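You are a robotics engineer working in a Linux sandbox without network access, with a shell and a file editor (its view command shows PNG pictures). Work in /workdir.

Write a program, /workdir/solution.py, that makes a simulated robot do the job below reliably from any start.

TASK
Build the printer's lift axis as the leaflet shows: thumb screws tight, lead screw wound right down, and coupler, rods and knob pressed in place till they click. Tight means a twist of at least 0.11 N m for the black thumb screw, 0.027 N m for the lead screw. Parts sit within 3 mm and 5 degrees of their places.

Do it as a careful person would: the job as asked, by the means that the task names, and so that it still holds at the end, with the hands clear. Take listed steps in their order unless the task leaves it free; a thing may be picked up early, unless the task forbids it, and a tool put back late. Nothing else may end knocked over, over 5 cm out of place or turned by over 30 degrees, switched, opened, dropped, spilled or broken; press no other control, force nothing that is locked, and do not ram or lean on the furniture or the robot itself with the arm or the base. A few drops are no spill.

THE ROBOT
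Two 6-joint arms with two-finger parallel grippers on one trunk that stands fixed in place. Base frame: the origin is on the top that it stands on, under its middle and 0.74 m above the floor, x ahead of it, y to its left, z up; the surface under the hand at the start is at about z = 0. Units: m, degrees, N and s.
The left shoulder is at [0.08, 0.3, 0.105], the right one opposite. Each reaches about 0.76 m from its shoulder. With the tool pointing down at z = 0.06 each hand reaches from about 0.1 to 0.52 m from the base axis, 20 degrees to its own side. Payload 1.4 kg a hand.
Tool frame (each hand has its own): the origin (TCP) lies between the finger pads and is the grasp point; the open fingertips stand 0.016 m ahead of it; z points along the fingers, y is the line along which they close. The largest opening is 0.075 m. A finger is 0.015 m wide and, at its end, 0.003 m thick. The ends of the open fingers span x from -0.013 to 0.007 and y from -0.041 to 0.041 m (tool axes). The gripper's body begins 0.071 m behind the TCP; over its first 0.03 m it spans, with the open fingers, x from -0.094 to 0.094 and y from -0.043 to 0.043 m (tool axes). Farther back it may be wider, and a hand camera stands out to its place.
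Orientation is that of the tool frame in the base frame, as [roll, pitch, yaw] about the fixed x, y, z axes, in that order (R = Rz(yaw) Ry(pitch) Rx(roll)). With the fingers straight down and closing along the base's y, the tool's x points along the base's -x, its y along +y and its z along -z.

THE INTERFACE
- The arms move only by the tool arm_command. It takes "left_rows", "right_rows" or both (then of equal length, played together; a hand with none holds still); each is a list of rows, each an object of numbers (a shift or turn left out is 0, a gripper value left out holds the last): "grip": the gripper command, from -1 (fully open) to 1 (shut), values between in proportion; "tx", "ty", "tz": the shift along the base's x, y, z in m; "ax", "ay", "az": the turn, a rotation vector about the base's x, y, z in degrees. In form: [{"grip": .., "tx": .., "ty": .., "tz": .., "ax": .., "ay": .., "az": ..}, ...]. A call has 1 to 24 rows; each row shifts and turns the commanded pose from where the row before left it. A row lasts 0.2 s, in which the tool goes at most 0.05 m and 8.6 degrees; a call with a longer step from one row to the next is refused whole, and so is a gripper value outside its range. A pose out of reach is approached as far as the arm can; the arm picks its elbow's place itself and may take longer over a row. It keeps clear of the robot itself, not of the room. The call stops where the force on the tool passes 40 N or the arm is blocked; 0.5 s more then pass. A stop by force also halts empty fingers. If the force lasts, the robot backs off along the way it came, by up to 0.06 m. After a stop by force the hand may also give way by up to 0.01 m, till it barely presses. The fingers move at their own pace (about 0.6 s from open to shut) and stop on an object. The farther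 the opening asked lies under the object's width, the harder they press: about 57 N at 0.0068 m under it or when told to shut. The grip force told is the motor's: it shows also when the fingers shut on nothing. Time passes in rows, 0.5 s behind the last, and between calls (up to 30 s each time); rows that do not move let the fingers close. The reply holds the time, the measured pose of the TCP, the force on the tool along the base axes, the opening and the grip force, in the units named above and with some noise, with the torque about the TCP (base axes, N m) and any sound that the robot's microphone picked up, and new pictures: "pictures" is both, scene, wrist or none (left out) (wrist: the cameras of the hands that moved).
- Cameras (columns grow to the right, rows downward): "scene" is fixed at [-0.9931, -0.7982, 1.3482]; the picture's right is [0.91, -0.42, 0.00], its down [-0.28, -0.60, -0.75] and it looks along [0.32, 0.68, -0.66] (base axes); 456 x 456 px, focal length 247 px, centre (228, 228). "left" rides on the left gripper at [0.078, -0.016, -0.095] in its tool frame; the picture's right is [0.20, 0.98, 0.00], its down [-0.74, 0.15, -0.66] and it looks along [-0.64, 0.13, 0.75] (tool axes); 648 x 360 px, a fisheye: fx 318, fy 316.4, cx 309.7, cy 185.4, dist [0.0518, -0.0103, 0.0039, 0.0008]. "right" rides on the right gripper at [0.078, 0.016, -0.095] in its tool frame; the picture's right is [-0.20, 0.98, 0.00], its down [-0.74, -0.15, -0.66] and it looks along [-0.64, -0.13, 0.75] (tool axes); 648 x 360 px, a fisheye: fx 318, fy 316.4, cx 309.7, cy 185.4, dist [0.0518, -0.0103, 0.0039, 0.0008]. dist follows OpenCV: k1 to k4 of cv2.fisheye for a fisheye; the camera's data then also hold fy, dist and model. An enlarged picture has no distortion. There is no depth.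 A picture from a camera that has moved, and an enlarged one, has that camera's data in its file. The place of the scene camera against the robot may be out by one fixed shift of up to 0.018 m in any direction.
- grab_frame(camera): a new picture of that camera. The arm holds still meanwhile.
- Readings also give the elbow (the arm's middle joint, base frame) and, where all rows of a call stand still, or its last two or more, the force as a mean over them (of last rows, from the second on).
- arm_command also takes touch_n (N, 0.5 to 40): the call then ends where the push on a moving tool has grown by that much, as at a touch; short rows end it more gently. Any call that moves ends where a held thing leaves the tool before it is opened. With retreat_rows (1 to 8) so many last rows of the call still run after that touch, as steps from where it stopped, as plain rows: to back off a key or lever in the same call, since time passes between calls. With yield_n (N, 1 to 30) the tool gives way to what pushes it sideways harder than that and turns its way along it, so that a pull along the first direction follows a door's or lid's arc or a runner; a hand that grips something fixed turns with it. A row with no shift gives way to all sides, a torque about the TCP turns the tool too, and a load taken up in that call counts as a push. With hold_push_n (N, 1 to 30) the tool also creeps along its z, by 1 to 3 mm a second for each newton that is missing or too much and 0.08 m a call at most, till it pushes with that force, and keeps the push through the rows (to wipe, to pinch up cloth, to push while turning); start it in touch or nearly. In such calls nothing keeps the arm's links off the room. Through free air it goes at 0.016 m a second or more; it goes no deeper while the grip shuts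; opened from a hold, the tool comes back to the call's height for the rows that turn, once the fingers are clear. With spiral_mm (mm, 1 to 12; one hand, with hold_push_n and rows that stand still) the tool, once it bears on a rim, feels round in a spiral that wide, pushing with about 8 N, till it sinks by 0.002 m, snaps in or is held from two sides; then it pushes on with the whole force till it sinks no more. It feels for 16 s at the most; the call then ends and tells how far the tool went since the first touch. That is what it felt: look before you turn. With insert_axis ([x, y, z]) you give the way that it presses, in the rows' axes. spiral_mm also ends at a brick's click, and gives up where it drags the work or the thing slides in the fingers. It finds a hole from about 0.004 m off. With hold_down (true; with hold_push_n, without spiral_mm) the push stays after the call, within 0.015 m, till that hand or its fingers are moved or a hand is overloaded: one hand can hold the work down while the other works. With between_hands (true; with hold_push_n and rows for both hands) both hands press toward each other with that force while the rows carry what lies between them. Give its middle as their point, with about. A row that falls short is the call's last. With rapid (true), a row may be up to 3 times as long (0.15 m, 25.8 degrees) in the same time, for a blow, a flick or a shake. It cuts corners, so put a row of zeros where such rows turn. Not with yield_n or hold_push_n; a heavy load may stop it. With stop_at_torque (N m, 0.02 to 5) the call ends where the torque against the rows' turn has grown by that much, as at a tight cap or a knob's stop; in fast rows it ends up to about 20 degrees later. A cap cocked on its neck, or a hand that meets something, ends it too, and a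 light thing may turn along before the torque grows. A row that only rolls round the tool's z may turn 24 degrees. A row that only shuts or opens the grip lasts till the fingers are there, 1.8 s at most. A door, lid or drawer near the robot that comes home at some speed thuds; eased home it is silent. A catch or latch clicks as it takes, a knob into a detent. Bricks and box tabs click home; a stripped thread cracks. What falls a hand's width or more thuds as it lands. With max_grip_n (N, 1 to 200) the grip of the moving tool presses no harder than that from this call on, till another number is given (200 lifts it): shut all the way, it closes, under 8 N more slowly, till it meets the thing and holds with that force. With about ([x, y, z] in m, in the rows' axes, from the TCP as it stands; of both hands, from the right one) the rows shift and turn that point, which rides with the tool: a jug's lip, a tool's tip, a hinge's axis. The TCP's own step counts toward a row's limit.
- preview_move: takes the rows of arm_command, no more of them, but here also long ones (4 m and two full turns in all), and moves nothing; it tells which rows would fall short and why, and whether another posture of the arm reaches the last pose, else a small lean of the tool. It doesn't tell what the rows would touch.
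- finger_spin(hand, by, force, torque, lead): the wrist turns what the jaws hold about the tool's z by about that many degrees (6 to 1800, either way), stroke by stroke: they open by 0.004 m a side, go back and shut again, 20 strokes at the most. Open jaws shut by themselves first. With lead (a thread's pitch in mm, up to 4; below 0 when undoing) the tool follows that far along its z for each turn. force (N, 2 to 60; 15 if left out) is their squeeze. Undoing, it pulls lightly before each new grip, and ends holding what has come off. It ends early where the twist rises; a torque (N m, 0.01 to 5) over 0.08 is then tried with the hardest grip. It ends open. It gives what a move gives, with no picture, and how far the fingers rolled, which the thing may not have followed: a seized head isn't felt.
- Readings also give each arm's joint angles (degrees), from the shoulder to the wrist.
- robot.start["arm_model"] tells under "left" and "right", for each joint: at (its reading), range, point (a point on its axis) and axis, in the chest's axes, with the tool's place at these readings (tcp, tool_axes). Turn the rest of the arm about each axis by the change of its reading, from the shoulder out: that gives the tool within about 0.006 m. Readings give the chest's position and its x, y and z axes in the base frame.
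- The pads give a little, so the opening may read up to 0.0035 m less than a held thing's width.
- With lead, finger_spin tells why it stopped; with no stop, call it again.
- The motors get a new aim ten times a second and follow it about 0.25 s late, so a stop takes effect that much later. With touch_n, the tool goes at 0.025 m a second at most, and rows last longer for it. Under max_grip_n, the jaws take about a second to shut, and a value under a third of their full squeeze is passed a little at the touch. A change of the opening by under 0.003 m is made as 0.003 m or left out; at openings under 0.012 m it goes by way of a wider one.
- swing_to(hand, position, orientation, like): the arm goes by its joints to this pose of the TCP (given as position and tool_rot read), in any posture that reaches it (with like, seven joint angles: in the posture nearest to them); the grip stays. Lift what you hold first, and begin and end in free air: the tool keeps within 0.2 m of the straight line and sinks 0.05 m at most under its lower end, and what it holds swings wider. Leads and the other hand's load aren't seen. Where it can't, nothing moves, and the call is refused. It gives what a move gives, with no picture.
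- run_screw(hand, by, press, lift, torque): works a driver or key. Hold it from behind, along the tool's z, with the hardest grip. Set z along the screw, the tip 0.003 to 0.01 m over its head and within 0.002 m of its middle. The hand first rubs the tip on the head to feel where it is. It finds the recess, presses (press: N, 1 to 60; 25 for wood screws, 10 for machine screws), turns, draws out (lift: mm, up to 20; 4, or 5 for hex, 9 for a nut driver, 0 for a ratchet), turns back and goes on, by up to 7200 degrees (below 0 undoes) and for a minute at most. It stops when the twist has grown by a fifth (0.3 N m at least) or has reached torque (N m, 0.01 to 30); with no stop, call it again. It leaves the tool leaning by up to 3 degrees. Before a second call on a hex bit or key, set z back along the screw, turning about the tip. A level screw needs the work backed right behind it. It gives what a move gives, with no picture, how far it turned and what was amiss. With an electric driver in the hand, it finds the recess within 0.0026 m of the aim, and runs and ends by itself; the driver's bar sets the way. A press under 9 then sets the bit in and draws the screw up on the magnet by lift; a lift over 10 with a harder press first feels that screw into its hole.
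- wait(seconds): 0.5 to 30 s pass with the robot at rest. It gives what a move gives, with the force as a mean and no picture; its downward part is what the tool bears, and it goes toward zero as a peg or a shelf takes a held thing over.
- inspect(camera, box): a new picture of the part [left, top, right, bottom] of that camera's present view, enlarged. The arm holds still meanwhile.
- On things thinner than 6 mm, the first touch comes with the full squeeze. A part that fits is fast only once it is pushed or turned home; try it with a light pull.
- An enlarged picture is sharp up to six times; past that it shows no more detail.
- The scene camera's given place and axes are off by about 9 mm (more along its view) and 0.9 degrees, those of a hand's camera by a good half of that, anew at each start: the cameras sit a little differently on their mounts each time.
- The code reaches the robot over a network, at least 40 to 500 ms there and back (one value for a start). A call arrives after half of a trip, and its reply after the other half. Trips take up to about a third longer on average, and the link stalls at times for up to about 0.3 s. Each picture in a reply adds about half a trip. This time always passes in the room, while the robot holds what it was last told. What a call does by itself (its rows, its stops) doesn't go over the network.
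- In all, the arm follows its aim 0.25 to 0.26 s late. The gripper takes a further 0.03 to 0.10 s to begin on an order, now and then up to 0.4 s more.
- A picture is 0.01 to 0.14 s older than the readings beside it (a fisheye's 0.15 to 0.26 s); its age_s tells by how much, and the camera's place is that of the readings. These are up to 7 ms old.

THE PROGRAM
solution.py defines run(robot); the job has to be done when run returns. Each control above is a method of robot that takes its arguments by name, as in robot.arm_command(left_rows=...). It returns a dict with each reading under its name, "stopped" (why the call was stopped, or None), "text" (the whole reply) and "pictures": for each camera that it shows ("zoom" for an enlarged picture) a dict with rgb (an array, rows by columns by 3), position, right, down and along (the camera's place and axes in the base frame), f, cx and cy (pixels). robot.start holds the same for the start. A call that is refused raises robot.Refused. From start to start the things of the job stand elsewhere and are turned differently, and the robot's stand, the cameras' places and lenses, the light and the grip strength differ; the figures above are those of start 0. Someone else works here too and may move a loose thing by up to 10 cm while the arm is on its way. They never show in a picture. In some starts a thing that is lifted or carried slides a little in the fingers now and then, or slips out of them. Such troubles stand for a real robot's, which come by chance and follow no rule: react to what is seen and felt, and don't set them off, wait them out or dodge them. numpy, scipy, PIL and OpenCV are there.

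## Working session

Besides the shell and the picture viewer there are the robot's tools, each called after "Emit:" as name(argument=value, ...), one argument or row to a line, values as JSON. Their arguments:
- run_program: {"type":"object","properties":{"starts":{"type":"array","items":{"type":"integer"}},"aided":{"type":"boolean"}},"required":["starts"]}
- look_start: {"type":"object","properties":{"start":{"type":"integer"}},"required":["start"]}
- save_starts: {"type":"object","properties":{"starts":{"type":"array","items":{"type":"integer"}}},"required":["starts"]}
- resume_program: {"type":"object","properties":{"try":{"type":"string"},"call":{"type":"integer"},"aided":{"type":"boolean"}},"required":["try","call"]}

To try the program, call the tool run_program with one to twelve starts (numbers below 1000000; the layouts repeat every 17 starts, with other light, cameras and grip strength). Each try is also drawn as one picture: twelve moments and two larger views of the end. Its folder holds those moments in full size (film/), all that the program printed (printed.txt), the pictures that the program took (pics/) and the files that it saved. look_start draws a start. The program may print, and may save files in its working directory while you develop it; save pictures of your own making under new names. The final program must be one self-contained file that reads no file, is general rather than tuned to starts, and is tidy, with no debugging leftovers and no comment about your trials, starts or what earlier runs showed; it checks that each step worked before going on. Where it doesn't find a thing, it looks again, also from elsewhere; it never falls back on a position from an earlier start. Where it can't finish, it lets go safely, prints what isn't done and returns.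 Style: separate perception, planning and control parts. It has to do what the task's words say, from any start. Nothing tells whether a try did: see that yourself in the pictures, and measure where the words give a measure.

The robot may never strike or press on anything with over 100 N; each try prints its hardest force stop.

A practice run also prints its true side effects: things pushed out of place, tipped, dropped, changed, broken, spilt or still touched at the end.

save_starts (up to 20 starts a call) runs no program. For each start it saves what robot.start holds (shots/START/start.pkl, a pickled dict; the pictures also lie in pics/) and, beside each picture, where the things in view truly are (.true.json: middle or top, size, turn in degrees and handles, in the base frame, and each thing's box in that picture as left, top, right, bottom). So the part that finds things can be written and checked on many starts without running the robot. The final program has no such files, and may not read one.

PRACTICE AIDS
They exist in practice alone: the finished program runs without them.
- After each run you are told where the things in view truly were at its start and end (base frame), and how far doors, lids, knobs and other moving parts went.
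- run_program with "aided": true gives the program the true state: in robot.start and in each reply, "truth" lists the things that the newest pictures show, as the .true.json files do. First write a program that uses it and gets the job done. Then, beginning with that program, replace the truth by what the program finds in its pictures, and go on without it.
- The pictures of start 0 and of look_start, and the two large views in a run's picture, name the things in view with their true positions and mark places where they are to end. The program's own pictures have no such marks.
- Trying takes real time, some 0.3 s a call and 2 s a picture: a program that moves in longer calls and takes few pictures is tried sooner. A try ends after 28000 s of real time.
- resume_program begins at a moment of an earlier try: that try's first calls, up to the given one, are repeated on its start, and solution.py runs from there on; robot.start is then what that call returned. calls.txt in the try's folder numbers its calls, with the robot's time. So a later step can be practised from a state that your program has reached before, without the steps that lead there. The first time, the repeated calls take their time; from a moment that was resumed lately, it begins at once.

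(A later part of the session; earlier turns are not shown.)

```bash
cd /workdir/dev; cat src/a_geometry* src/b_shapes* src/b_tparts* src/c_robot*
```

```text
"""Builds the printer's lift axis with two arms, guided by the wrist cameras.

Parts of the program: geometry, models of the parts and the robot, perception,
planning, control, and the steps of the leaflet. Lengths are in m, angles in degrees.
"""
import copy
import itertools

import cv2
import numpy as np
from scipy.ndimage import distance_transform_edt, map_coordinates
from scipy.sparse.csgraph import dijkstra
from scipy.spatial import ConvexHull
from scipy.spatial.distance import cdist
from scipy.spatial.transform import Rotation

# ======================================================================================
# Geometry
# ======================================================================================

MM = 0.001
X, Y, Z = np.eye(3)


def unit(v):
    v = np.asarray(v, float)
    return v / np.maximum(np.linalg.norm(v, axis=-1, keepdims=True), 1e-12)


def norm(v):
    return float(np.linalg.norm(v))


def wrap(angle, period=360.0):
    return (angle + period / 2) % period - period / 2


def heading(v):
    return float(np.degrees(np.arctan2(v[1], v[0])))


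def angle_between(a, b):
    return float(np.degrees(np.arccos(np.clip(unit(a) @ unit(b), -1, 1))))


def frame(rotation=None, origin=None):
    T = np.eye(4)
    if rotation is not None:
        T[:3, :3] = rotation
    if origin is not None:
        T[:3, 3] = origin
    return T


def shift(x=0.0, y=0.0, z=0.0):
    return frame(origin=(x, y, z))


def turn(axis, angle):
    return frame(cv2.Rodrigues(unit(axis) * np.radians(angle))[0])


def inverse(T):
    return frame(T[:3, :3].T, -T[:3, :3].T @ T[:3, 3])


def apply(T, points):
    return np.asarray(points, float) @ T[:3, :3].T + T[:3, 3]


def from_twist(d):
    """A frame from a shift and a rotation vector in radians."""
    return frame(cv2.Rodrigues(np.asarray(d[3:6], float))[0], d[:3])


def to_twist(T):
    R = T[:3, :3]
    w = np.array([R[2, 1] - R[1, 2], R[0, 2] - R[2, 0], R[1, 0] - R[0, 1]]) / 2
    cos = (R[0, 0] + R[1, 1] + R[2, 2] - 1) / 2
    if cos < -0.9:
        w = Rotation.from_matrix(R).as_rotvec()
    else:
        sin = np.sqrt(w @ w)
        w = w * (np.arctan2(sin, cos) / sin if sin > 1e-9 else 1.0)
    return np.concatenate([T[:3, 3], w])


def skew(v):
    return np.array([[0, -v[2], v[1]], [v[2], 0, -v[0]], [-v[1], v[0], 0.0]])


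def adjoint(T):
    """Carries a twist from the axes of T into those of its parent."""
    A = np.zeros((6, 6))
    A[:3, :3] = A[3:, 3:] = T[:3, :3]
    A[:3, 3:] = skew(T[:3, 3]) @ T[:3, :3]
    return A


def spread(shifts, turns, about=(0, 0, 0)):
    """Covariance of a twist from its standard deviations in mm and in degrees about a point."""
    root = adjoint(shift(*about)) * np.r_[np.broadcast_to(shifts, 3) * MM, np.radians(np.broadcast_to(turns, 3))]
    return root @ root.T


def carried(T, covariance):
    """The covariance of a twist of T, in the axes of its parent."""
    return adjoint(T) @ covariance @ adjoint(T).T


def on_table(x, y, yaw=0.0, z=0.0):
    return shift(x, y, z) @ turn(Z, yaw)


def yaw_of(T):
    return heading(T[:3, 0])


def lean_of(T):
    return angle_between(T[:3, 2], Z)


def moved(T, offset):
    """The frame T shifted along its parent's axes."""
    return frame(origin=offset) @ T


def between(A, B, share):
    """The frame that lies so far along the straight way from A to B."""
    return A @ from_twist(to_twist(inverse(A) @ B) * share)


def upright(T):
    """The frame T swung about its origin till its z points straight up."""
    axis = np.cross(T[:3, 2], Z)
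    swing = turn(axis, lean_of(T)) if norm(axis) > 1e-9 else np.eye(4)
    return frame(swing[:3, :3] @ T[:3, :3], T[:3, 3])


# ======================================================================================
# Models of the parts
# ======================================================================================

class Solid:
    """A convex upright prism or cylinder; its sizes are given in mm."""

    def __init__(self, outline, z0, z1, colour, holes=(), under=(), bevel=0.4):
        self.circle = np.array(outline, float) * MM if np.ndim(outline) == 1 else None
        self.outline = self.polygon(outline)
        self.holes = [(self.polygon(h), np.ndim(h) == 1, on_top) for on_top, these in ((True, holes), (False, under))
                      for h in these]
        self.z0, self.z1, self.bevel = z0 * MM, z1 * MM, bevel * MM
        self.colour = colour
        sides = np.roll(self.outline, -1, 0) - self.outline
        self.outward = unit(np.c_[sides[:, 1], -sides[:, 0], np.zeros(len(sides))])
        self.normals = np.vstack([self.outward, Z, -Z])
        self.offsets = np.r_[(self.outward[:, :2] * self.outline).sum(1), self.z1, -self.z0]

    @staticmethod
    def polygon(outline):
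        if np.ndim(outline) == 2:
            return np.array(outline, float) * MM
        a = np.linspace(0, 2 * np.pi, 28, endpoint=False)
        return (np.array(outline[:2]) + outline[2] * np.c_[np.cos(a), np.sin(a)]) * MM

    def cast(self, eye, rays):
        """Distance along each ray to the solid (inf for a miss) and the face that is hit."""
        return cast_convex(self.normals, self.offsets, eye, rays)

    def in_hole(self, points, faces):
        inside = np.zeros(len(points), bool)
        for hole, _, on_top in self.holes:
            sides = np.roll(hole, -1, 0) - hole
            d = points[:, None, :2] - hole
            inside |= (sides[:, 0] * d[..., 1] - sides[:, 1] * d[..., 0] > 0).all(1) & (
                faces == len(self.normals) - 1 - on_top)
        return inside

    def edges(self, eye, spacing):
        """Points and tangents on the edges that face the eye."""
        found = []
        top, bottom, cut = eye[2] > self.z1, eye[2] < self.z0, self.bevel / 2
        for z, seen in ((self.z1 - cut, top), (self.z0 + cut, bottom)):
            if self.circle is not None:
                p, t = along_circle(self.circle[:2], self.circle[2] - cut, z, spacing)
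            else:
                p, t = along_polygon(self.outline, z, spacing)
                p -= cut * np.cross(t, Z)
            keep = seen | ((np.cross(t, Z) * (eye - p)).sum(1) > 0)
            found.append((p[keep], t[keep]))
        if self.circle is not None:
            to_eye = eye[:2] - self.circle[:2]
            half = np.arccos(min(1.0, self.circle[2] / max(norm(to_eye), 1e-6)))
            a = np.arctan2(to_eye[1], to_eye[0]) + np.array([-half, half])
            corners = self.circle[:2] + self.circle[2] * np.c_[np.cos(a), np.sin(a)]
        else:
            facing = self.outward @ eye > self.offsets[:-2]
            corners = self.outline[facing != np.roll(facing, 1)]
        found += [along_line(np.r_[c, self.z0], np.r_[c, self.z1], spacing) for c in corners]
        for hole, is_round, on_top in self.holes:
            if top if on_top else bottom:
                z, centre = self.z1 - cut if on_top else self.z0 + cut, hole.mean(0)
                found.append(along_circle(centre, norm(hole[0] - centre), z, spacing) if is_round
                             else along_polygon(hole, z, spacing))
        return np.vstack([f[0] for f in found]), np.vstack([f[1] for f in found])


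class Hull:
    """A convex body, given by its corners, that hides things from the camera."""

    def __init__(self, corners, colour):
        planes = np.unique(ConvexHull(corners).equations.round(7), axis=0)
        self.normals, self.offsets = planes[:, :3], -planes[:, 3]
        self.colour, self.holes = colour, ()

    def cast(self, eye, rays):
        return cast_convex(self.normals, self.offsets, eye, rays)


def cast_convex(normals, offsets, eye, rays):
    slope = rays @ normals.T
    t = (offsets - normals @ eye) / np.where(np.abs(slope) < 1e-9, 1e-9, slope)
    entering = np.where(slope < 0, t, -np.inf)
    enter, leave = entering.max(1), np.where(slope >= 0, t, np.inf).min(1)
    return np.where((enter < leave) & (enter > 0), enter, np.inf), entering.argmax(1)


def along_line(a, b, spacing):
    n = max(1, int(round(norm(b - a) / spacing)))
    return a + np.outer((np.arange(n) + 0.5) / n, b - a), np.tile(unit(b - a), (n, 1))


def along_polygon(corners, z, spacing):
    lines = [along_line(np.r_[a, z], np.r_[b, z], spacing)
             for a, b in zip(corners, np.roll(corners, -1, 0))]
    return np.vstack([line[0] for line in lines]), np.vstack([line[1] for line in lines])


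def along_circle(centre, radius, z, spacing):
    n = max(16, int(2 * np.pi * radius / spacing))
    a = (np.arange(n) + 0.5) * 2 * np.pi / n
    points = np.c_[centre[0] + radius * np.cos(a), centre[1] + radius * np.sin(a), np.full(n, z)]
    return points, np.c_[-np.sin(a), np.cos(a), np.zeros(n)]


def octagon(length, width, corner):
    a, b, c = length / 2, width / 2, corner
    return [(a, c - b), (a, b - c), (a - c, b), (c - a, b),
            (-a, b - c), (-a, c - b), (c - a, -b), (a - c, -b)]


def disc(diameter, x=0.0, y=0.0):
    return (x, y, diameter / 2)


def bar(colour, z0, z1, holes=()):
    return Solid(octagon(116, 34, 8), z0, z1, colour, holes=holes, bevel=0.7)


POST_Y, ROD_X = 31.0, 42.0
SHAPES = {
    'foot': [Solid(octagon(150, 86, 6), 0, 6, 'dark', bevel=0.7),
             Solid(octagon(116, 54, 8), 6, 26, 'teal', bevel=0.7,
                   holes=[octagon(42.7, 42.7, 3.5), disc(10.5, ROD_X), disc(10.5, -ROD_X)]),
             *(Solid(disc(14, 0, y), 6, 44.5, 'teal', holes=[disc(5.6, 0, y)], bevel=0.7) for y in (POST_Y, -POST_Y))],
    'motor': [Solid(octagon(42, 42, 4), 0, 8.5, 'alloy'), Solid(octagon(41.8, 41.8, 6), 8.5, 29.6, 'dark'),
              Solid(octagon(42, 42, 4), 29.6, 38, 'alloy',
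                    holes=[disc(3, x, y) for x in (-15.5, 15.5) for y in (-15.5, 15.5)]),
              Solid(disc(22.3), 38, 40, 'alloy'), Solid(disc(5), 40, 60, 'steel')],
    'strap': [Solid(octagon(78, 34, 7), 0, 8.2, 'orange', bevel=0.7,
                    holes=[disc(22.4), disc(5.2, POST_Y), disc(5.2, -POST_Y)])],
    'screw': [Solid(disc(4.8), 0, 16, 'steel'), Solid(disc(9.8), 16, 21, 'dark'), Solid(disc(16.4), 21, 32, 'dark')],
    'coupler': [Solid(disc(19), 0, 25, 'blue', bevel=0.8, holes=[disc(8.8)], under=[disc(5.6)])],
    'rod': [Solid(disc(10), 0, 159.7, 'steel'), Solid(disc(10.05), 159.7, 168.8, 'dark'),
            Solid(disc(9.5), 168.8, 170, 'steel')],
    'sleeve': [Solid(disc(20), 0, 60, 'white', holes=[disc(11.8)], under=[disc(11.8)])],
    'carriage': [bar('orange', 0, 16, [disc(14.9, ROD_X), disc(14.9, -ROD_X)]),
                 Solid(disc(21.5), 16, 20.2, 'gold', holes=[disc(10.3)])],
    'bushing': [Solid(disc(14.8), 0, 15, 'gold'), Solid(disc(21), 15, 24, 'gold', holes=[disc(11.7)])],
    'lead screw': [Solid(disc(8), 0, 135, 'steel')],
    'top block': [bar('teal', 0, 18), Solid(disc(22), 18, 19, 'steel', holes=[disc(8.5)])],
    'knob': [Solid(disc(25.2), 0, 17, 'red', under=[disc(9)])],
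    'stand': [Solid(octagon(220, 42, 4), 0, 4.5, 'slate'),
              Solid(octagon(196, 25, 4), 4.5, 25.5, 'slate',
                    holes=[disc(11.5, 84), disc(11.5, 42), disc(9.3), disc(5.4, -42), disc(5.4, -84)])],
}


def kind_of(name):
    return name.rstrip(' 12')


def shape_of(name):
    return SHAPES[kind_of(name)]


def bounds(solids):
    """Lowest and highest corner of the box round the solids."""
    corners = np.vstack([np.c_[s.outline, np.full(len(s.outline), z)] for s in solids for z in (s.z0, s.z1)])
    return corners.min(0), corners.max(0)


def middle_of(name):
    return sum(bounds(shape_of(name))) / 2


def corners_of(solids):
    return np.array(list(itertools.product(*np.array(bounds(solids)).T)))


def part_balls(name):
    """Balls (x, y, z, radius) that fill a part."""
    balls = []
    for solid in shape_of(name):
        low, high = bounds([solid])
        radius = float(np.clip((high - low).min() / 2, 0.004, 0.011))
        spans = [np.linspace(a + radius, b - radius, 1 + int((b - a) / radius / 2)) if b - a > 2.4 * radius
                 else [(a + b) / 2] for a, b in zip(low, high)]
        balls += [(*centre, radius) for centre in itertools.product(*spans)]
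    return np.array(balls)


SYMMETRY = {'foot': 2, 'motor': 4, 'strap': 2, 'carriage': 2, 'top block': 2, 'stand': 2}


def symmetry_of(name):
    """How many turns about its upright axis leave a part the same; 0 for a round one."""
    return SYMMETRY.get(kind_of(name), 0)


def roughness_of(name):
    """How far a part's outline strays from its model; knurled ones stray more."""
    return (0.4 if kind_of(name) in ('screw', 'knob') else 0.2) * MM


def top_of(name):
    return bounds(shape_of(name))[1] * Z


def main_solid(name):
    return max(shape_of(name), key=lambda solid: np.prod(np.subtract(*bounds([solid])[::-1])))


def heart_of(name):
    return sum(bounds([main_solid(name)])) / 2


def reach_of(name):
    return float(np.linalg.norm(corners_of(shape_of(name)) - heart_of(name), axis=1).max())


def is_lying(pose):
    return 30 < lean_of(pose) < 150


def yaws_of(name, rest, step_):
    """Turns about the vertical, so many degrees apart, that tell a part's poses in one way of resting apart."""
    if symmetry_of(name) or is_lying(rest):
        return np.arange(0, 360 / (symmetry_of(name) or 1), step_)
    return np.zeros(1)


def resting_poses(name):
    """The ways a part can rest on the table, as frames from the spot under its heart; upright first."""
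    if symmetry_of(name):
        return [np.eye(4)]
    profile = np.array([(side * s.circle[2], z) for s in shape_of(name) for side in (-1, 1) for z in (s.z0, s.z1)])
    hull, poses = ConvexHull(profile), []
    for (out, up, offset), (a, b) in zip(hull.equations, hull.simplices):
        if out > -1e-6 and norm(profile[a] - profile[b]) > max(0.008, 0.3 * -offset, 0.1 * np.ptp(profile[:, 1])):
            T = shift(z=-offset) @ turn(Y, np.degrees(np.arctan2(out, -up)))
            poses.append(moved(T, -apply(T, heart_of(name)) * [1, 1, 0]))
    return [T for T in sorted(poses, key=lean_of) if lean_of(T) < 150 or kind_of(name) != 'sleeve']


# ======================================================================================
# Model of the robot
# ======================================================================================

HANDS = ('left', 'right')
SIDE = {'left': 1, 'right': -1}
OTHER = {'left': 'right', 'right': 'left'}
LINKS = np.array([[0.06, 0, 0.064], [0.02, 0, 0.041], [0, 0, 0.264], [-0.06, 0, 0.245],
                  [0, 0, 0.074], [0, 0, 0.035], [0.044, 0, 0.1314]])
JOINT_AXES = (2, 1, 1, 1, 0, 2)
LOWEST = np.array([-148.0, -88, 25, -88, -88, -118])
HIGHEST = np.array([173.0, 118, 175, 88, 88, 118])
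DOWN = frame(np.diag([-1.0, 1.0, -1.0]))
FULL_OPENING = 0.0748
PINCH = np.array([-1.0, 0.0, 9.0]) * MM
STIFFNESS = np.radians([80.0, 80, 80, 10, 10, 10])


def camera_of(hand):
    return hand + ' camera'


def shoulder(hand):
    return np.array([LINKS[0, 0], 0.3 * SIDE[hand], 0.0])


def joints_of(hand, reported):
    """The six joint angles of the model from the seven of a reading."""
    q = np.array(reported, float)[[0, 1, 3, 4, 5, 6]] - [0, 0, 0, 0, 90, 0]
    return q * [-SIDE[hand], 1, 1, 1, -SIDE[hand], -SIDE[hand]]


def chain(hand, q):
    """Frames of the six joints and of the tool; q may hold many postures."""
    q = np.radians(q)
    frames = np.zeros(q.shape[:-1] + (7, 4, 4))
    frames[..., range(4), range(4)] = 1
    frames[..., :3, 3] = LINKS
    frames[..., 0, 1, 3] = shoulder(hand)[1]
    for j, axis in enumerate(JOINT_AXES):
        a, b = (axis + 1) % 3, (axis + 2) % 3
        frames[..., j, a, a] = frames[..., j, b, b] = np.cos(q[..., j])
        frames[..., j, b, a] = np.sin(q[..., j])
        frames[..., j, a, b] = -frames[..., j, b, a]
    for j in range(1, 7):
        frames[..., j, :, :] = frames[..., j - 1, :, :] @ frames[..., j, :, :]
    return frames


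def tool_at(hand, q):
    return chain(hand, q)[..., 6, :, :]


def joint_twists(frames):
    """How each joint (columns) moves the tool, as twists in the base frame."""
    axes = np.array([frames[j, :3, axis] for j, axis in enumerate(JOINT_AXES)])
    return np.c_[np.cross(frames[:6, :3, 3], axes), axes].T


def solve_joints(hand, T):
    """Joint angles for tool poses; NaN where the arm is too short."""
    R = T[..., :3, :3]
    wrist = T[..., :3, 3] - R @ (LINKS[5] + LINKS[6]) - shoulder(hand)
    base = np.arctan2(wrist[..., 1], wrist[..., 0])
    cos, sin = np.cos(base)[..., None], np.sin(base)[..., None]
    ahead, aside = cos * R[..., 0, :] + sin * R[..., 1, :], cos * R[..., 1, :] - sin * R[..., 0, :]
    pitch = np.arctan2(ahead[..., 2], R[..., 2, 2]) % (2 * np.pi)
    u = np.hypot(wrist[..., 0], wrist[..., 1]) - LINKS[1, 0] - LINKS[4, 2] * np.sin(pitch)
    v = wrist[..., 2] - LINKS[0, 2] - LINKS[1, 2] - LINKS[4, 2] * np.cos(pitch)
    upper, fore = LINKS[2, 2], norm(LINKS[3])
    bend = (u * u + v * v - upper ** 2 - fore ** 2) / (2 * upper * fore)
    bend = np.arccos(np.where(np.abs(bend) < 1, bend, np.nan))
    lift = np.arctan2(u, v) - np.arctan2(fore * np.sin(bend), upper + fore * np.cos(bend))
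    elbow = bend + np.arctan2(-LINKS[3, 0], LINKS[3, 2])
    return np.degrees(np.stack([base, lift, elbow, pitch - lift - elbow,
                                -np.arcsin(np.clip(aside[..., 2], -1, 1)),
                                np.arctan2(aside[..., 0], aside[..., 1])], -1))


def wrist_reach(q):
    """How far the wrist is ahead of the shoulder's upright axis; near that axis the arm can't be steered."""
    upper, fore, hand = np.radians(np.cumsum(q[..., 1:4], -1)).T
    return (LINKS[1, 0] + LINKS[2, 2] * np.sin(upper) + LINKS[3, 2] * np.sin(fore) + LINKS[3, 0] * np.cos(fore)
            + LINKS[4, 2] * np.sin(hand))


def weight_torques(frames, weights):
    """What weights (last joint that carries it, place, N) put on each joint, in N m."""
    torques = np.zeros(frames.shape[:-3] + (6,))
    for j, axis in enumerate(JOINT_AXES):
        lever = sum(np.asarray(weight)[..., None] * (place - frames[..., j, :3, 3])
                    for joint, place, weight in weights if joint >= j)
        direction = frames[..., j, :3, axis]
        torques[..., j] = direction[..., 1] * lever[..., 0] - direction[..., 0] * lever[..., 1]
    return torques


def load_torques(frames, load):
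    return weight_torques(frames, [(5, frames[..., 6, :3, :] @ np.r_[PINCH, 1], load)])


def gravity_torques(frames, load):
    at = frames[..., :3, 3]
    links = [(j, (at[..., j, :] + at[..., j + 1, :]) / 2, weight) for j, weight in ((1, 12.8), (2, 9.8), (3, 4.6))]
    return weight_torques(frames, links + [(4, at[..., 5, :], 3.6), (5, frames[..., 6, :3, :] @ [-0.04, 0, -0.09, 1], 6.9)]
                          ) + load_torques(frames, load)


def yielding(hand, q, load):
    """How far the soft joints give way to a downward force between the fingers, in degrees."""
    return load_torques(chain(hand, q), load) / STIFFNESS


def strongest_push(hand, q):
    """The downward push, in N, beyond which the motors' aim lies so far ahead that the arm counts as blocked."""
    give = tool_at(hand, q + yielding(hand, q, 1.0)) - tool_at(hand, q)
    return 0.085 / np.linalg.norm(give[..., :3, 3], axis=-1)


# A finger's cross-sections in mm: z, far edge in x, and outer face from the pad's plane.
FINGER_SECTIONS = np.array([[16.6, -7.0, 2.9], [-9.3, -31.0, 7.5], [-47.7, -66.0, 23.6], [-62.0, -92.0, 23.6]])
FINGER_FACE = 5.0


def finger_corners(opening, side, sections):
    return MM * np.array([[x, side * (y + opening / 2 / MM), z] for z, far, outer in sections
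                          for x in (far, FINGER_FACE) for y in (0.0, outer)])


def finger_bodies(opening):
    return [Hull(finger_corners(opening, side, FINGER_SECTIONS[i:i + 2]), 'finger')
            for side in (-1, 1) for i in range(len(FINGER_SECTIONS) - 1)]


def finger_balls(opening):
    """Balls (x, y, z, radius) that fill the fingers, in the tool frame."""
    balls = []
    for z, count in ((14.6, 3), (9, 3), (2, 4), (-6, 4), (-15, 4), (-26, 4), (-39, 4), (-56, 5)):
        far, outer = (np.interp(-z, -FINGER_SECTIONS[:, 0], FINGER_SECTIONS[:, k]) for k in (1, 2))
        radius = max(2.0, outer / 2)
        for x in np.linspace(far + 0.8 * radius, FINGER_FACE - 0.8 * radius, count):
            balls += [(x, side * (opening / 2 / MM + outer / 2), z, radius) for side in (-1, 1)]
    return np.array(balls) * MM


def hand_balls(hand):
    """Balls that fill the gripper's body and its camera, in the tool frame."""
    aside = -16 * SIDE[hand]
    rails = [(x, y, -84, 14) for x in (-82, -58, -32, -6) for y in (-34, -12, 12, 34)]
    body = [(-44, 0, z, 36) for z in (-112, -145, -180)]
    camera = [(x, aside, -108, 9) for x in (10, 30, 50)] + [(85, aside, -103, 22)]
    return np.array(rails + body + camera) * MM


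# Balls that fill the arm: the joint whose frame they ride in, and (x, y, z, radius) in mm.
ARM_BALLS = [(0, [(0, 0, -30, 50), (20, 0, 41, 55)]),
             (1, [(0, 0, z, 42) for z in (70, 135, 200, 264)]),
             (2, [(-60, 0, z, 40) for z in (30, 100, 170, 245)]),
             (3, [(-55, 0, 30, 36), (-62, 0, 74, 40)])]


def arm_balls(frames, on_tool):
    """Balls of the whole arm at these frames, for one posture or many; on_tool come first."""
    groups = [(6, on_tool)] + [(joint, np.array(balls) * MM) for joint, balls in ARM_BALLS]
    centres = [balls[:, :3] @ np.swapaxes(frames[..., joint, :3, :3], -1, -2) + frames[..., joint, None, :3, 3]
               for joint, balls in groups]
    return np.concatenate(centres, -2), np.concatenate([balls[:, 3] for _, balls in groups])
```

```bash
cd /workdir/dev; cat src/d_edges* src/e_belief*
```

```text
# ======================================================================================
# Perception
# ======================================================================================

class View:
    """A picture with its lens; points are given in the camera's own axes."""

    def __init__(self, picture, table_tint):
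        self.rgb = np.ascontiguousarray(picture['rgb'])
        self.height, self.width = self.rgb.shape[:2]
        self.focal = np.array([picture['f'], picture.get('fy', picture['f'])], float)
        self.centre = np.array([picture['cx'], picture['cy']], float) - 0.5
        self.dist = picture.get('dist') if picture.get('model') == 'fisheye' else None
        self.table_tint = table_tint
        self.smooth = cv2.GaussianBlur(self.rgb.astype(np.float32), (0, 0), 0.8)

    def bend(self, angle):
        k, a2 = self.dist, angle * angle
        return angle * (1 + a2 * (k[0] + a2 * (k[1] + a2 * (k[2] + a2 * k[3]))))

    def project(self, points):
        points = np.asarray(points, float)
        if self.dist is None:
            return self.centre + self.focal * points[..., :2] / np.maximum(points[..., 2:], 1e-4)
        r = np.maximum(np.linalg.norm(points[..., :2], axis=-1, keepdims=True), 1e-9)
        return self.centre + self.focal * points[..., :2] / r * self.bend(np.arctan2(r, points[..., 2:]))

    def rays(self, pixels):
        xy = (np.asarray(pixels, float) - self.centre) / self.focal
        if self.dist is None:
            return unit(np.concatenate([xy, np.ones_like(xy[..., :1])], -1))
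        r = np.maximum(np.linalg.norm(xy, axis=-1, keepdims=True), 1e-9)
        angle = r.copy()
        for _ in range(6):
            angle = angle * r / self.bend(angle)
        return np.concatenate([xy / r * np.sin(angle), np.cos(angle)], -1)

    def holds(self, pixels, border=3):
        return ((pixels >= border) & (pixels < np.array([self.width, self.height]) - 1 - border)).all(-1)

    def sample(self, pixels):
        pixels = pixels.astype(np.float32)
        return cv2.remap(self.smooth, pixels[..., 0], pixels[..., 1], cv2.INTER_LINEAR,
                         borderMode=cv2.BORDER_REPLICATE)

    def tones(self, rgb):
        """Redness and blueness against the table's wood, and the logarithm of brightness."""
        return tones_of(rgb) - np.r_[self.table_tint, 0.0]


def tones_of(rgb):
    log = np.log(np.asarray(rgb, np.float32) + 4)
    return np.stack([log[..., 0] - log[..., 1], log[..., 2] - log[..., 1], log.mean(-1)], -1)


def step(value, width):
    return 0.5 + 0.5 * np.tanh(value / width)


def likeness(colour, tones, at_rim=False):
    """How well the tones suit a material, from 0 to 1; near its rim a shiny part mirrors the table."""
    red, blue = tones[..., 0], tones[..., 1]
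    if colour == 'teal':
        return step(-0.42 - red, 0.12) * step(0.72 - blue, 0.1)
    if colour in ('orange', 'red'):
        return step(red - 0.36, 0.12)
    if colour == 'blue':
        return step(blue - (0.2 if at_rim else 0.62), 0.15)
    if colour == 'gold':
        return step(-0.25 - blue, 0.12) * step(0.4 - red, 0.1)
    if colour in ('dark', 'slate', 'white', 'alloy'):
        return step(red + 0.42, 0.1) * step(0.25 - red, 0.1) * step(blue + 0.2, 0.1) * step(0.7 - blue, 0.1)
    return np.ones(red.shape, np.float32)


VIVID = ('teal', 'orange', 'red', 'blue', 'gold')


class Outline:
    """Samples on a model's visible edges, with the material on either side of each."""

    def __init__(self, points, tangents, before, after, weight):
        self.points, self.tangents, self.weight = points, tangents, weight
        self.before, self.after = before, after

    def select(self, keep):
        return Outline(self.points[keep], self.tangents[keep], self.before[keep],
                       self.after[keep], self.weight[keep])


def trace(bodies, rays):
    """Distance, material and face normal that each ray from the camera meets first."""
    depth, normal = np.full(len(rays), np.inf), np.zeros((len(rays), 3))
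    material = np.full(len(rays), '', dtype='U8')
    for solids, T in bodies:
        eye, local = inverse(T)[:3, 3], rays @ T[:3, :3]
        for solid in solids:
            t, face = solid.cast(eye, local)
            near = t < depth
            if near.any():
                depth[near], material[near] = t[near], solid.colour
                normal[near] = solid.normals[face[near]] @ T[:3, :3].T
                if solid.holes:
                    flat = np.flatnonzero(near & (face >= len(solid.normals) - 2))
                    material[flat[solid.in_hole(eye + t[flat, None] * local[flat], face[flat])]] = 'hole'
    return depth, material, normal


def visible_outline(solids, T, spacing, others=(), screens=()):
    """The edges of a part at T. Others are known bodies; nothing in front of screens counts."""
    eye = inverse(T)[:3, 3]
    points, tangents = [], []
    for solid in solids:
        p, t = solid.edges(eye, spacing)
        distance = np.linalg.norm(p - eye, axis=1)
        seen = np.ones(len(p), bool)
        for other in solids:
            if other is not solid:
                seen &= other.cast(eye, unit(p - eye))[0] > distance - 0.9 * MM
        points.append(p[seen])
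        tangents.append(t[seen])
    points, tangents = np.vstack(points), np.vstack(tangents)
    P = apply(T, points)
    distance = np.linalg.norm(P, axis=1)
    across = unit(np.cross(P, tangents @ T[:3, :3].T)) * 0.7 * MM
    seen = np.ones(len(P), bool)
    for side in (-1, 1):
        rays = unit(P + side * across)
        seen &= trace(others, rays)[0] > distance - 3 * MM
        seen &= trace(screens, unit(P + 2 * side * across))[0] > distance + 4 * MM
    _, before, n0 = trace([(solids, T), *others], unit(P - across))
    _, after, n1 = trace([(solids, T), *others], unit(P + across))
    crease = before == after
    seen &= ~(crease & (((n0 * n1).sum(1) > 0.8) | (before == '') | (before == 'hole')))
    weight = np.where(crease, 0.35, np.where((before == 'hole') | (after == 'hole'), 0.5, 1.0))
    return Outline(points, tangents, before, after, weight).select(seen)


def edge_scores(view, outline, pixels, normals, reach):
    """For each sample, how much each place along its normal looks like its edge."""
    pitch = max(1.0, reach / 24)
    offsets = np.arange(-int(reach / pitch) - 3, int(reach / pitch) + 4) * pitch
    lines = pixels[:, None] + offsets[:, None] * normals[:, None]
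    along = normals[:, None, ::-1] * [-2.0, 2.0]
    rgb = (view.sample(lines) + view.sample(lines + along) + view.sample(lines - along)) / 3
    log = np.log(rgb + 25)
    slope = np.sqrt(((log[:, 4:-2] - log[:, 2:-4]) ** 2).mean(-1))
    tones = view.tones(rgb)
    before, after = tones[:, :-6], tones[:, 6:]
    gate = np.ones(slope.shape, np.float32)
    for own, other, inner, outer in ((outline.before, outline.after, before, after),
                                     (outline.after, outline.before, after, before)):
        for colour in set(own) - {'', 'hole'}:
            rows = own == colour
            gate[rows] *= 0.04 + 0.96 * likeness(colour, inner[rows], at_rim=True)
            rows = rows & (other != colour) & (other != 'hole')
            contrast = inner[rows] - outer[rows]
            if colour in VIVID:
                gate[rows] *= 1 - 0.9 * likeness(colour, outer[rows])
            elif colour in ('dark', 'slate'):
                plain = ~np.isin(other[rows], (*VIVID, 'dark'))[:, None]
                gate[rows] *= np.where(plain, 0.03 + 0.97 * step(-0.1 - contrast[..., 2], 0.1), 1)
            elif colour in ('white', 'alloy'):
                bare = (other[rows] == '')[:, None]
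                gate[rows] *= np.where(bare, 0.25 + 0.75 * step(contrast[..., 1] - 0.03, 0.04), 1)
    peak = np.zeros(slope.shape, bool)
    peak[:, 1:-1] = (slope[:, 1:-1] >= slope[:, :-2]) & (slope[:, 1:-1] > slope[:, 2:])
    bend = np.ones_like(slope)
    bend[:, 1:-1] = np.maximum(2 * slope[:, 1:-1] - slope[:, :-2] - slope[:, 2:], 1e-6)
    places = np.tile(offsets[3:-3], (len(slope), 1))
    places[:, 1:-1] += pitch * np.clip((slope[:, 2:] - slope[:, :-2]) / (2 * bend[:, 1:-1]), -0.5, 0.5)
    score = peak * gate * slope ** 2 / (slope ** 2 + 0.06 ** 2) * np.minimum(1, 0.5 + 2 * slope)
    return places, score * view.holds(lines[:, 3:-3], 1), pitch


def edge_motion(view, outline, T):
    """Pixels and normals of the samples, and how a twist of the part moves them along these."""
    P = apply(T, outline.points)
    pixels = view.project(P)
    gradient = np.stack([(view.project(P + 1e-5 * e) - pixels) / 1e-5 for e in np.eye(3)], -1)
    across = unit(np.cross(P, outline.tangents @ T[:3, :3].T))
    direction = np.einsum('nij,nj->ni', gradient, outline.tangents @ T[:3, :3].T)
    normals = unit(direction[:, ::-1] * [-1, 1])
    normals *= np.sign(np.einsum('ni,nij,nj->n', normals, gradient, across))[:, None]
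    g = np.einsum('ni,nij->nj', normals, gradient) @ T[:3, :3]
    usable = view.holds(pixels) & (P[:, 2] > 0.02) & (np.linalg.norm(direction, axis=1) * P[:, 2] > 0.15 * view.focal[0])
    return pixels, normals, np.c_[g, np.cross(outline.points, g)], usable


class Fit:
    """A part's pose in the camera, the information on its twist, and the share of edges found."""

    def __init__(self, pose, information, support, samples):
        self.pose, self.information, self.support, self.samples = pose, information, support, samples

    def merit(self):
        return self.support * self.samples / (self.samples + 15)


def fit_edges(view, outline_at, guess, covariance, roughness=0.2 * MM):
    """Moves a model from its guessed pose until its edges lie on those of the picture."""
    T, rng = guess, np.random.default_rng(0)
    prior = np.linalg.inv(covariance)
    failed = Fit(guess, np.zeros((6, 6)), 0.0, 0)
    reach = None
    for _ in range(6):
        outline = outline_at(T)
        pixels, normals, J, usable = edge_motion(view, outline, T)
        if usable.sum() < 12:
            return failed
        outline, pixels, normals, J = outline.select(usable), pixels[usable], normals[usable], J[usable]
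        scale = view.focal[0] / norm(apply(T, outline.points.mean(0)))
        fine = max(0.6, roughness * scale)
        first = reach is None
        if first:
            reach = float(np.clip(2.5 * np.sqrt(((J @ covariance) * J).sum(1)).mean(), 5 * fine, 150))
        last = not first and reach <= 5 * fine
        places, score, pitch = edge_scores(view, outline, pixels, normals, reach)
        offset = to_twist(inverse(guess) @ T)
        blur = max(fine, reach / 10)
        starts = [np.zeros(6)]
        if first:
            starts += best_twists(places, score, pitch, outline.weight, J, covariance, blur, rng)
        results = [settle(places, score, outline.weight, J, prior, offset, d,
                          (2 * blur, blur, blur, max(fine, blur / 2)), fine) for d in starts]
        d, _, information, support = max(results, key=lambda r: r[1])
        T = T @ from_twist(d)
        if last:
            break
        reach = max(5 * fine, reach / 3)
    return Fit(T, information, support, len(J))


def best_twists(places, score, pitch, weight, J, covariance, blur, rng):
    """The most promising of many random twists."""
    width = 2 * int(1.2 * blur / pitch) + 1
    field = cv2.blur(cv2.dilate(score.astype(np.float32), np.ones((1, width))), (width, 1))
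    field[:, [0, -1]] = 0
    rows = np.arange(len(J))[::max(1, len(J) // 150)]
    draws = rng.standard_normal((3000, 6))
    twists = draws @ np.linalg.cholesky(covariance).T
    columns = np.clip(np.rint(twists @ J[rows].T / pitch).astype(int) + score.shape[1] // 2, 0, score.shape[1] - 1)
    merit = field[rows, columns] @ weight[rows] / weight[rows].sum() - 0.002 * (draws ** 2).sum(1)
    return list(twists[np.argsort(-merit)[:8]])


def settle(places, score, weight, J, prior, offset, d, widths, fine):
    """Alternates between choosing an edge for each sample and solving for the twist."""
    rows = np.arange(len(J))
    share = min(1.0, 14 / weight.sum())
    for width in (*widths, widths[-1]):
        pull = score * np.exp(-0.5 * ((places - (J @ d)[:, None]) / width) ** 2)
        best = pull.argmax(1)
        strength = pull[rows, best]
        w = weight * strength / (strength + 0.15) * share / (0.6 * fine) ** 2
        information = J.T @ (J * w[:, None])
        d = np.linalg.solve(information + prior, J.T @ (w * places[rows, best]) - prior @ offset)
    merit = strength @ weight / weight.sum() - 0.002 * (d + offset) @ prior @ (d + offset)
    hit = (score * (np.abs(places - (J @ d)[:, None]) < 2 * fine)).max(1) > 0.12
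    return d, merit, information, float(hit @ weight / weight.sum())


class Belief:
    """A Kalman filter over the arms' errors and the poses of the cameras and parts.

    Each frame rides on a parent: the base, a hand or another part. An arm's stand is a little
    off its place, and a joint's true angle is its reading plus an offset, a sag under weight,
    its play, and a rest that changes with posture.
    """

    JOINT_ERRORS = np.array([[1.5, 0.6, 0.6, 3.5, 3.5, 3.5], [0.0, 0.04, 0.06, 0.3, 0.4, 0.3],
                             [0.06, 0.03, 0.03, 0.05, 0.06, 0.06], [0.06, 0.04, 0.04, 0.07, 0.08, 0.1]])
    USUAL_ERRORS = np.array([np.zeros(6), [0.0, 0.06, 0.06, 0.45, 0.6, 0.2],
                             [-0.13, -0.02, -0.01, -0.02, -0.03, -0.05], np.zeros(6)])

    def __init__(self):
        self.covariance = np.zeros((0, 0))
        self.slots, self.parent, self.local = {}, {}, {}
        self.errors, self.reading, self.play, self.load = {}, {}, {}, {}
        for hand in HANDS:
            self.allot(hand, np.diag(self.JOINT_ERRORS.ravel() ** 2))
            self.errors[hand] = self.USUAL_ERRORS.copy()
            self.put(hand + ' stand', 'base', shift(*shoulder(hand)) @ turn(Y, -0.7), spread([16, 6, 6], [0.6, 0.7, 0.1]))
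            self.play[hand], self.load[hand] = np.zeros(6), 0.0

    def allot(self, name, covariance):
        if name not in self.slots:
            size = len(self.covariance)
            self.slots[name] = slice(size, size + len(covariance))
            self.covariance = np.pad(self.covariance, (0, len(covariance)))
        slot = self.slots[name]
        self.covariance[slot, :] = self.covariance[:, slot] = 0
        self.covariance[slot, slot] = covariance

    def put(self, name, parent, pose, covariance):
        self.allot(name, covariance)
        self.parent[name], self.local[name] = parent, pose

    def loosen(self, name, covariance):
        self.covariance[self.slots[name], self.slots[name]] += covariance

    def note_joints(self, hand, q, play=None):
        change = q - self.reading.get(hand, q)
        self.reading[hand] = q
        self.play[hand] = played(self.play[hand], change) if play is None else play
        kept = np.exp(-max(0.0, norm(change) - 0.2) / 60)
        rest = slice(self.slots[hand].stop - 6, self.slots[hand].stop)
        self.errors[hand][3] *= kept
        self.covariance[rest, :] *= kept
        self.covariance[:, rest] *= kept
        self.covariance[rest, rest] += (1 - kept ** 2) * np.diag(self.JOINT_ERRORS[3] ** 2)

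    def factors(self, hand, q, play):
        ones = np.ones(np.shape(q))
        return np.stack([ones, gravity_torques(chain(hand, q), self.load[hand]), ones * play, ones], -2)

    def true_joints(self, hand):
        q = self.reading[hand]
        return q + (self.factors(hand, q, self.play[hand]) * self.errors[hand]).sum(-2)

    def readings_for(self, hand, q, play=0.0):
        """What the joints read when they truly stand at q."""
        near = q - self.errors[hand][0]
        return q - (self.factors(hand, near, play) * self.errors[hand]).sum(-2)

    def camera_then(self, hand, q, play):
        """Where a hand's camera stood at earlier readings, by all that is known now."""
        true = q + (self.factors(hand, q, play) * self.errors[hand])[:3].sum(0)
        return self.frames(hand, true)[6] @ self.local[camera_of(hand)], self.frames(hand, true)

    def stand(self, hand):
        """Carries the arm from its drawn place to its true one."""
        return self.local[hand + ' stand'] @ shift(*-shoulder(hand))

    def frames(self, hand, q):
        return self.stand(hand) @ chain(hand, q)

    def solve(self, hand, poses):
        return solve_joints(hand, inverse(self.stand(hand)) @ poses)

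    def locate(self, name):
        """A frame's pose in the base frame, and how the filter's state moves it."""
        if name == 'base':
            return np.eye(4), np.zeros((6, len(self.covariance)))
        if name in HANDS:
            frames, J = self.frames(name, self.true_joints(name)), self.locate(name + ' stand')[1]
            factors = np.radians(self.factors(name, self.reading[name], self.play[name]))
            J[:, self.slots[name]] = np.hstack([joint_twists(frames) * f for f in factors])
            return frames[6], J
        T, J = self.locate(self.parent[name])
        T = T @ self.local[name]
        J[:, self.slots[name]] += adjoint(T)
        return T, J

    def pose(self, name):
        if name == 'base':
            return np.eye(4)
        if name in HANDS:
            return self.frames(name, self.true_joints(name))[6]
        return self.pose(self.parent[name]) @ self.local[name]

    def relative(self, a, b):
        """The pose of b in a, with its Jacobian and covariance as a twist in b's axes."""
        (Ta, Ja), (Tb, Jb) = self.locate(a), self.locate(b)
        J = adjoint(inverse(Tb)) @ (Jb - Ja)
        return inverse(Ta) @ Tb, J, J @ self.covariance @ J.T

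    def reframe(self, name, change):
        """Moves a frame by a known change in its own axes."""
        self.local[name], slot, carry = self.local[name] @ change, self.slots[name], adjoint(inverse(change))
        self.covariance[slot, :] = carry @ self.covariance[slot, :]
        self.covariance[:, slot] = self.covariance[:, slot] @ carry.T

    def snapshot(self):
        return copy.deepcopy(vars(self))

    def go_back(self, snapshot):
        vars(self).update(snapshot)

    def forget(self, name):
        self.parent.pop(name, None)
        self.local.pop(name, None)

    def parts(self):
        return [name for name in self.local if kind_of(name) in SHAPES]

    def held_by(self, hand):
        return next((name for name in self.parts() if self.parent[name] == hand), None)

    def hang(self, name, parent):
        """From now on the frame rides on another parent."""
        self.local[name], J, _ = self.relative(parent, name)
        self.parent[name] = parent
        change = np.eye(len(self.covariance))
        change[self.slots[name]] = J
        self.covariance = change @ self.covariance @ change.T

    def absorb(self, J, prior, twist, information):
        """Takes in a relative pose that evidence has moved by twist from a prior of that spread."""
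        cross = self.covariance @ J.T
        step = cross @ np.linalg.solve(prior, twist)
        self.covariance -= cross @ np.linalg.solve(np.eye(6) + information @ prior, information) @ cross.T
        self.covariance = (self.covariance + self.covariance.T) / 2
        for name, slot in self.slots.items():
            if name in HANDS:
                self.errors[name] = self.errors[name] + step[slot].reshape(4, 6)
            elif name in self.local:
                self.local[name] = self.local[name] @ from_twist(step[slot])

    def constrain(self, a, b, pose, information):
        """Takes in that b stands at this pose in a."""
        T, J, prior = self.relative(a, b)
        prior = prior + spread(0.01, 0.01)
        gain = prior @ np.linalg.solve(np.eye(6) + information @ prior, information)
        self.absorb(J, prior, gain @ to_twist(inverse(T) @ pose), information)


def played(play, change):
    """Where the links lie within their play, from -1 to 1, after the motors turn by change."""
    return np.clip(play + np.sign(change) * np.maximum(np.abs(change) - 0.05, 0) / 0.15, -1, 1)
```

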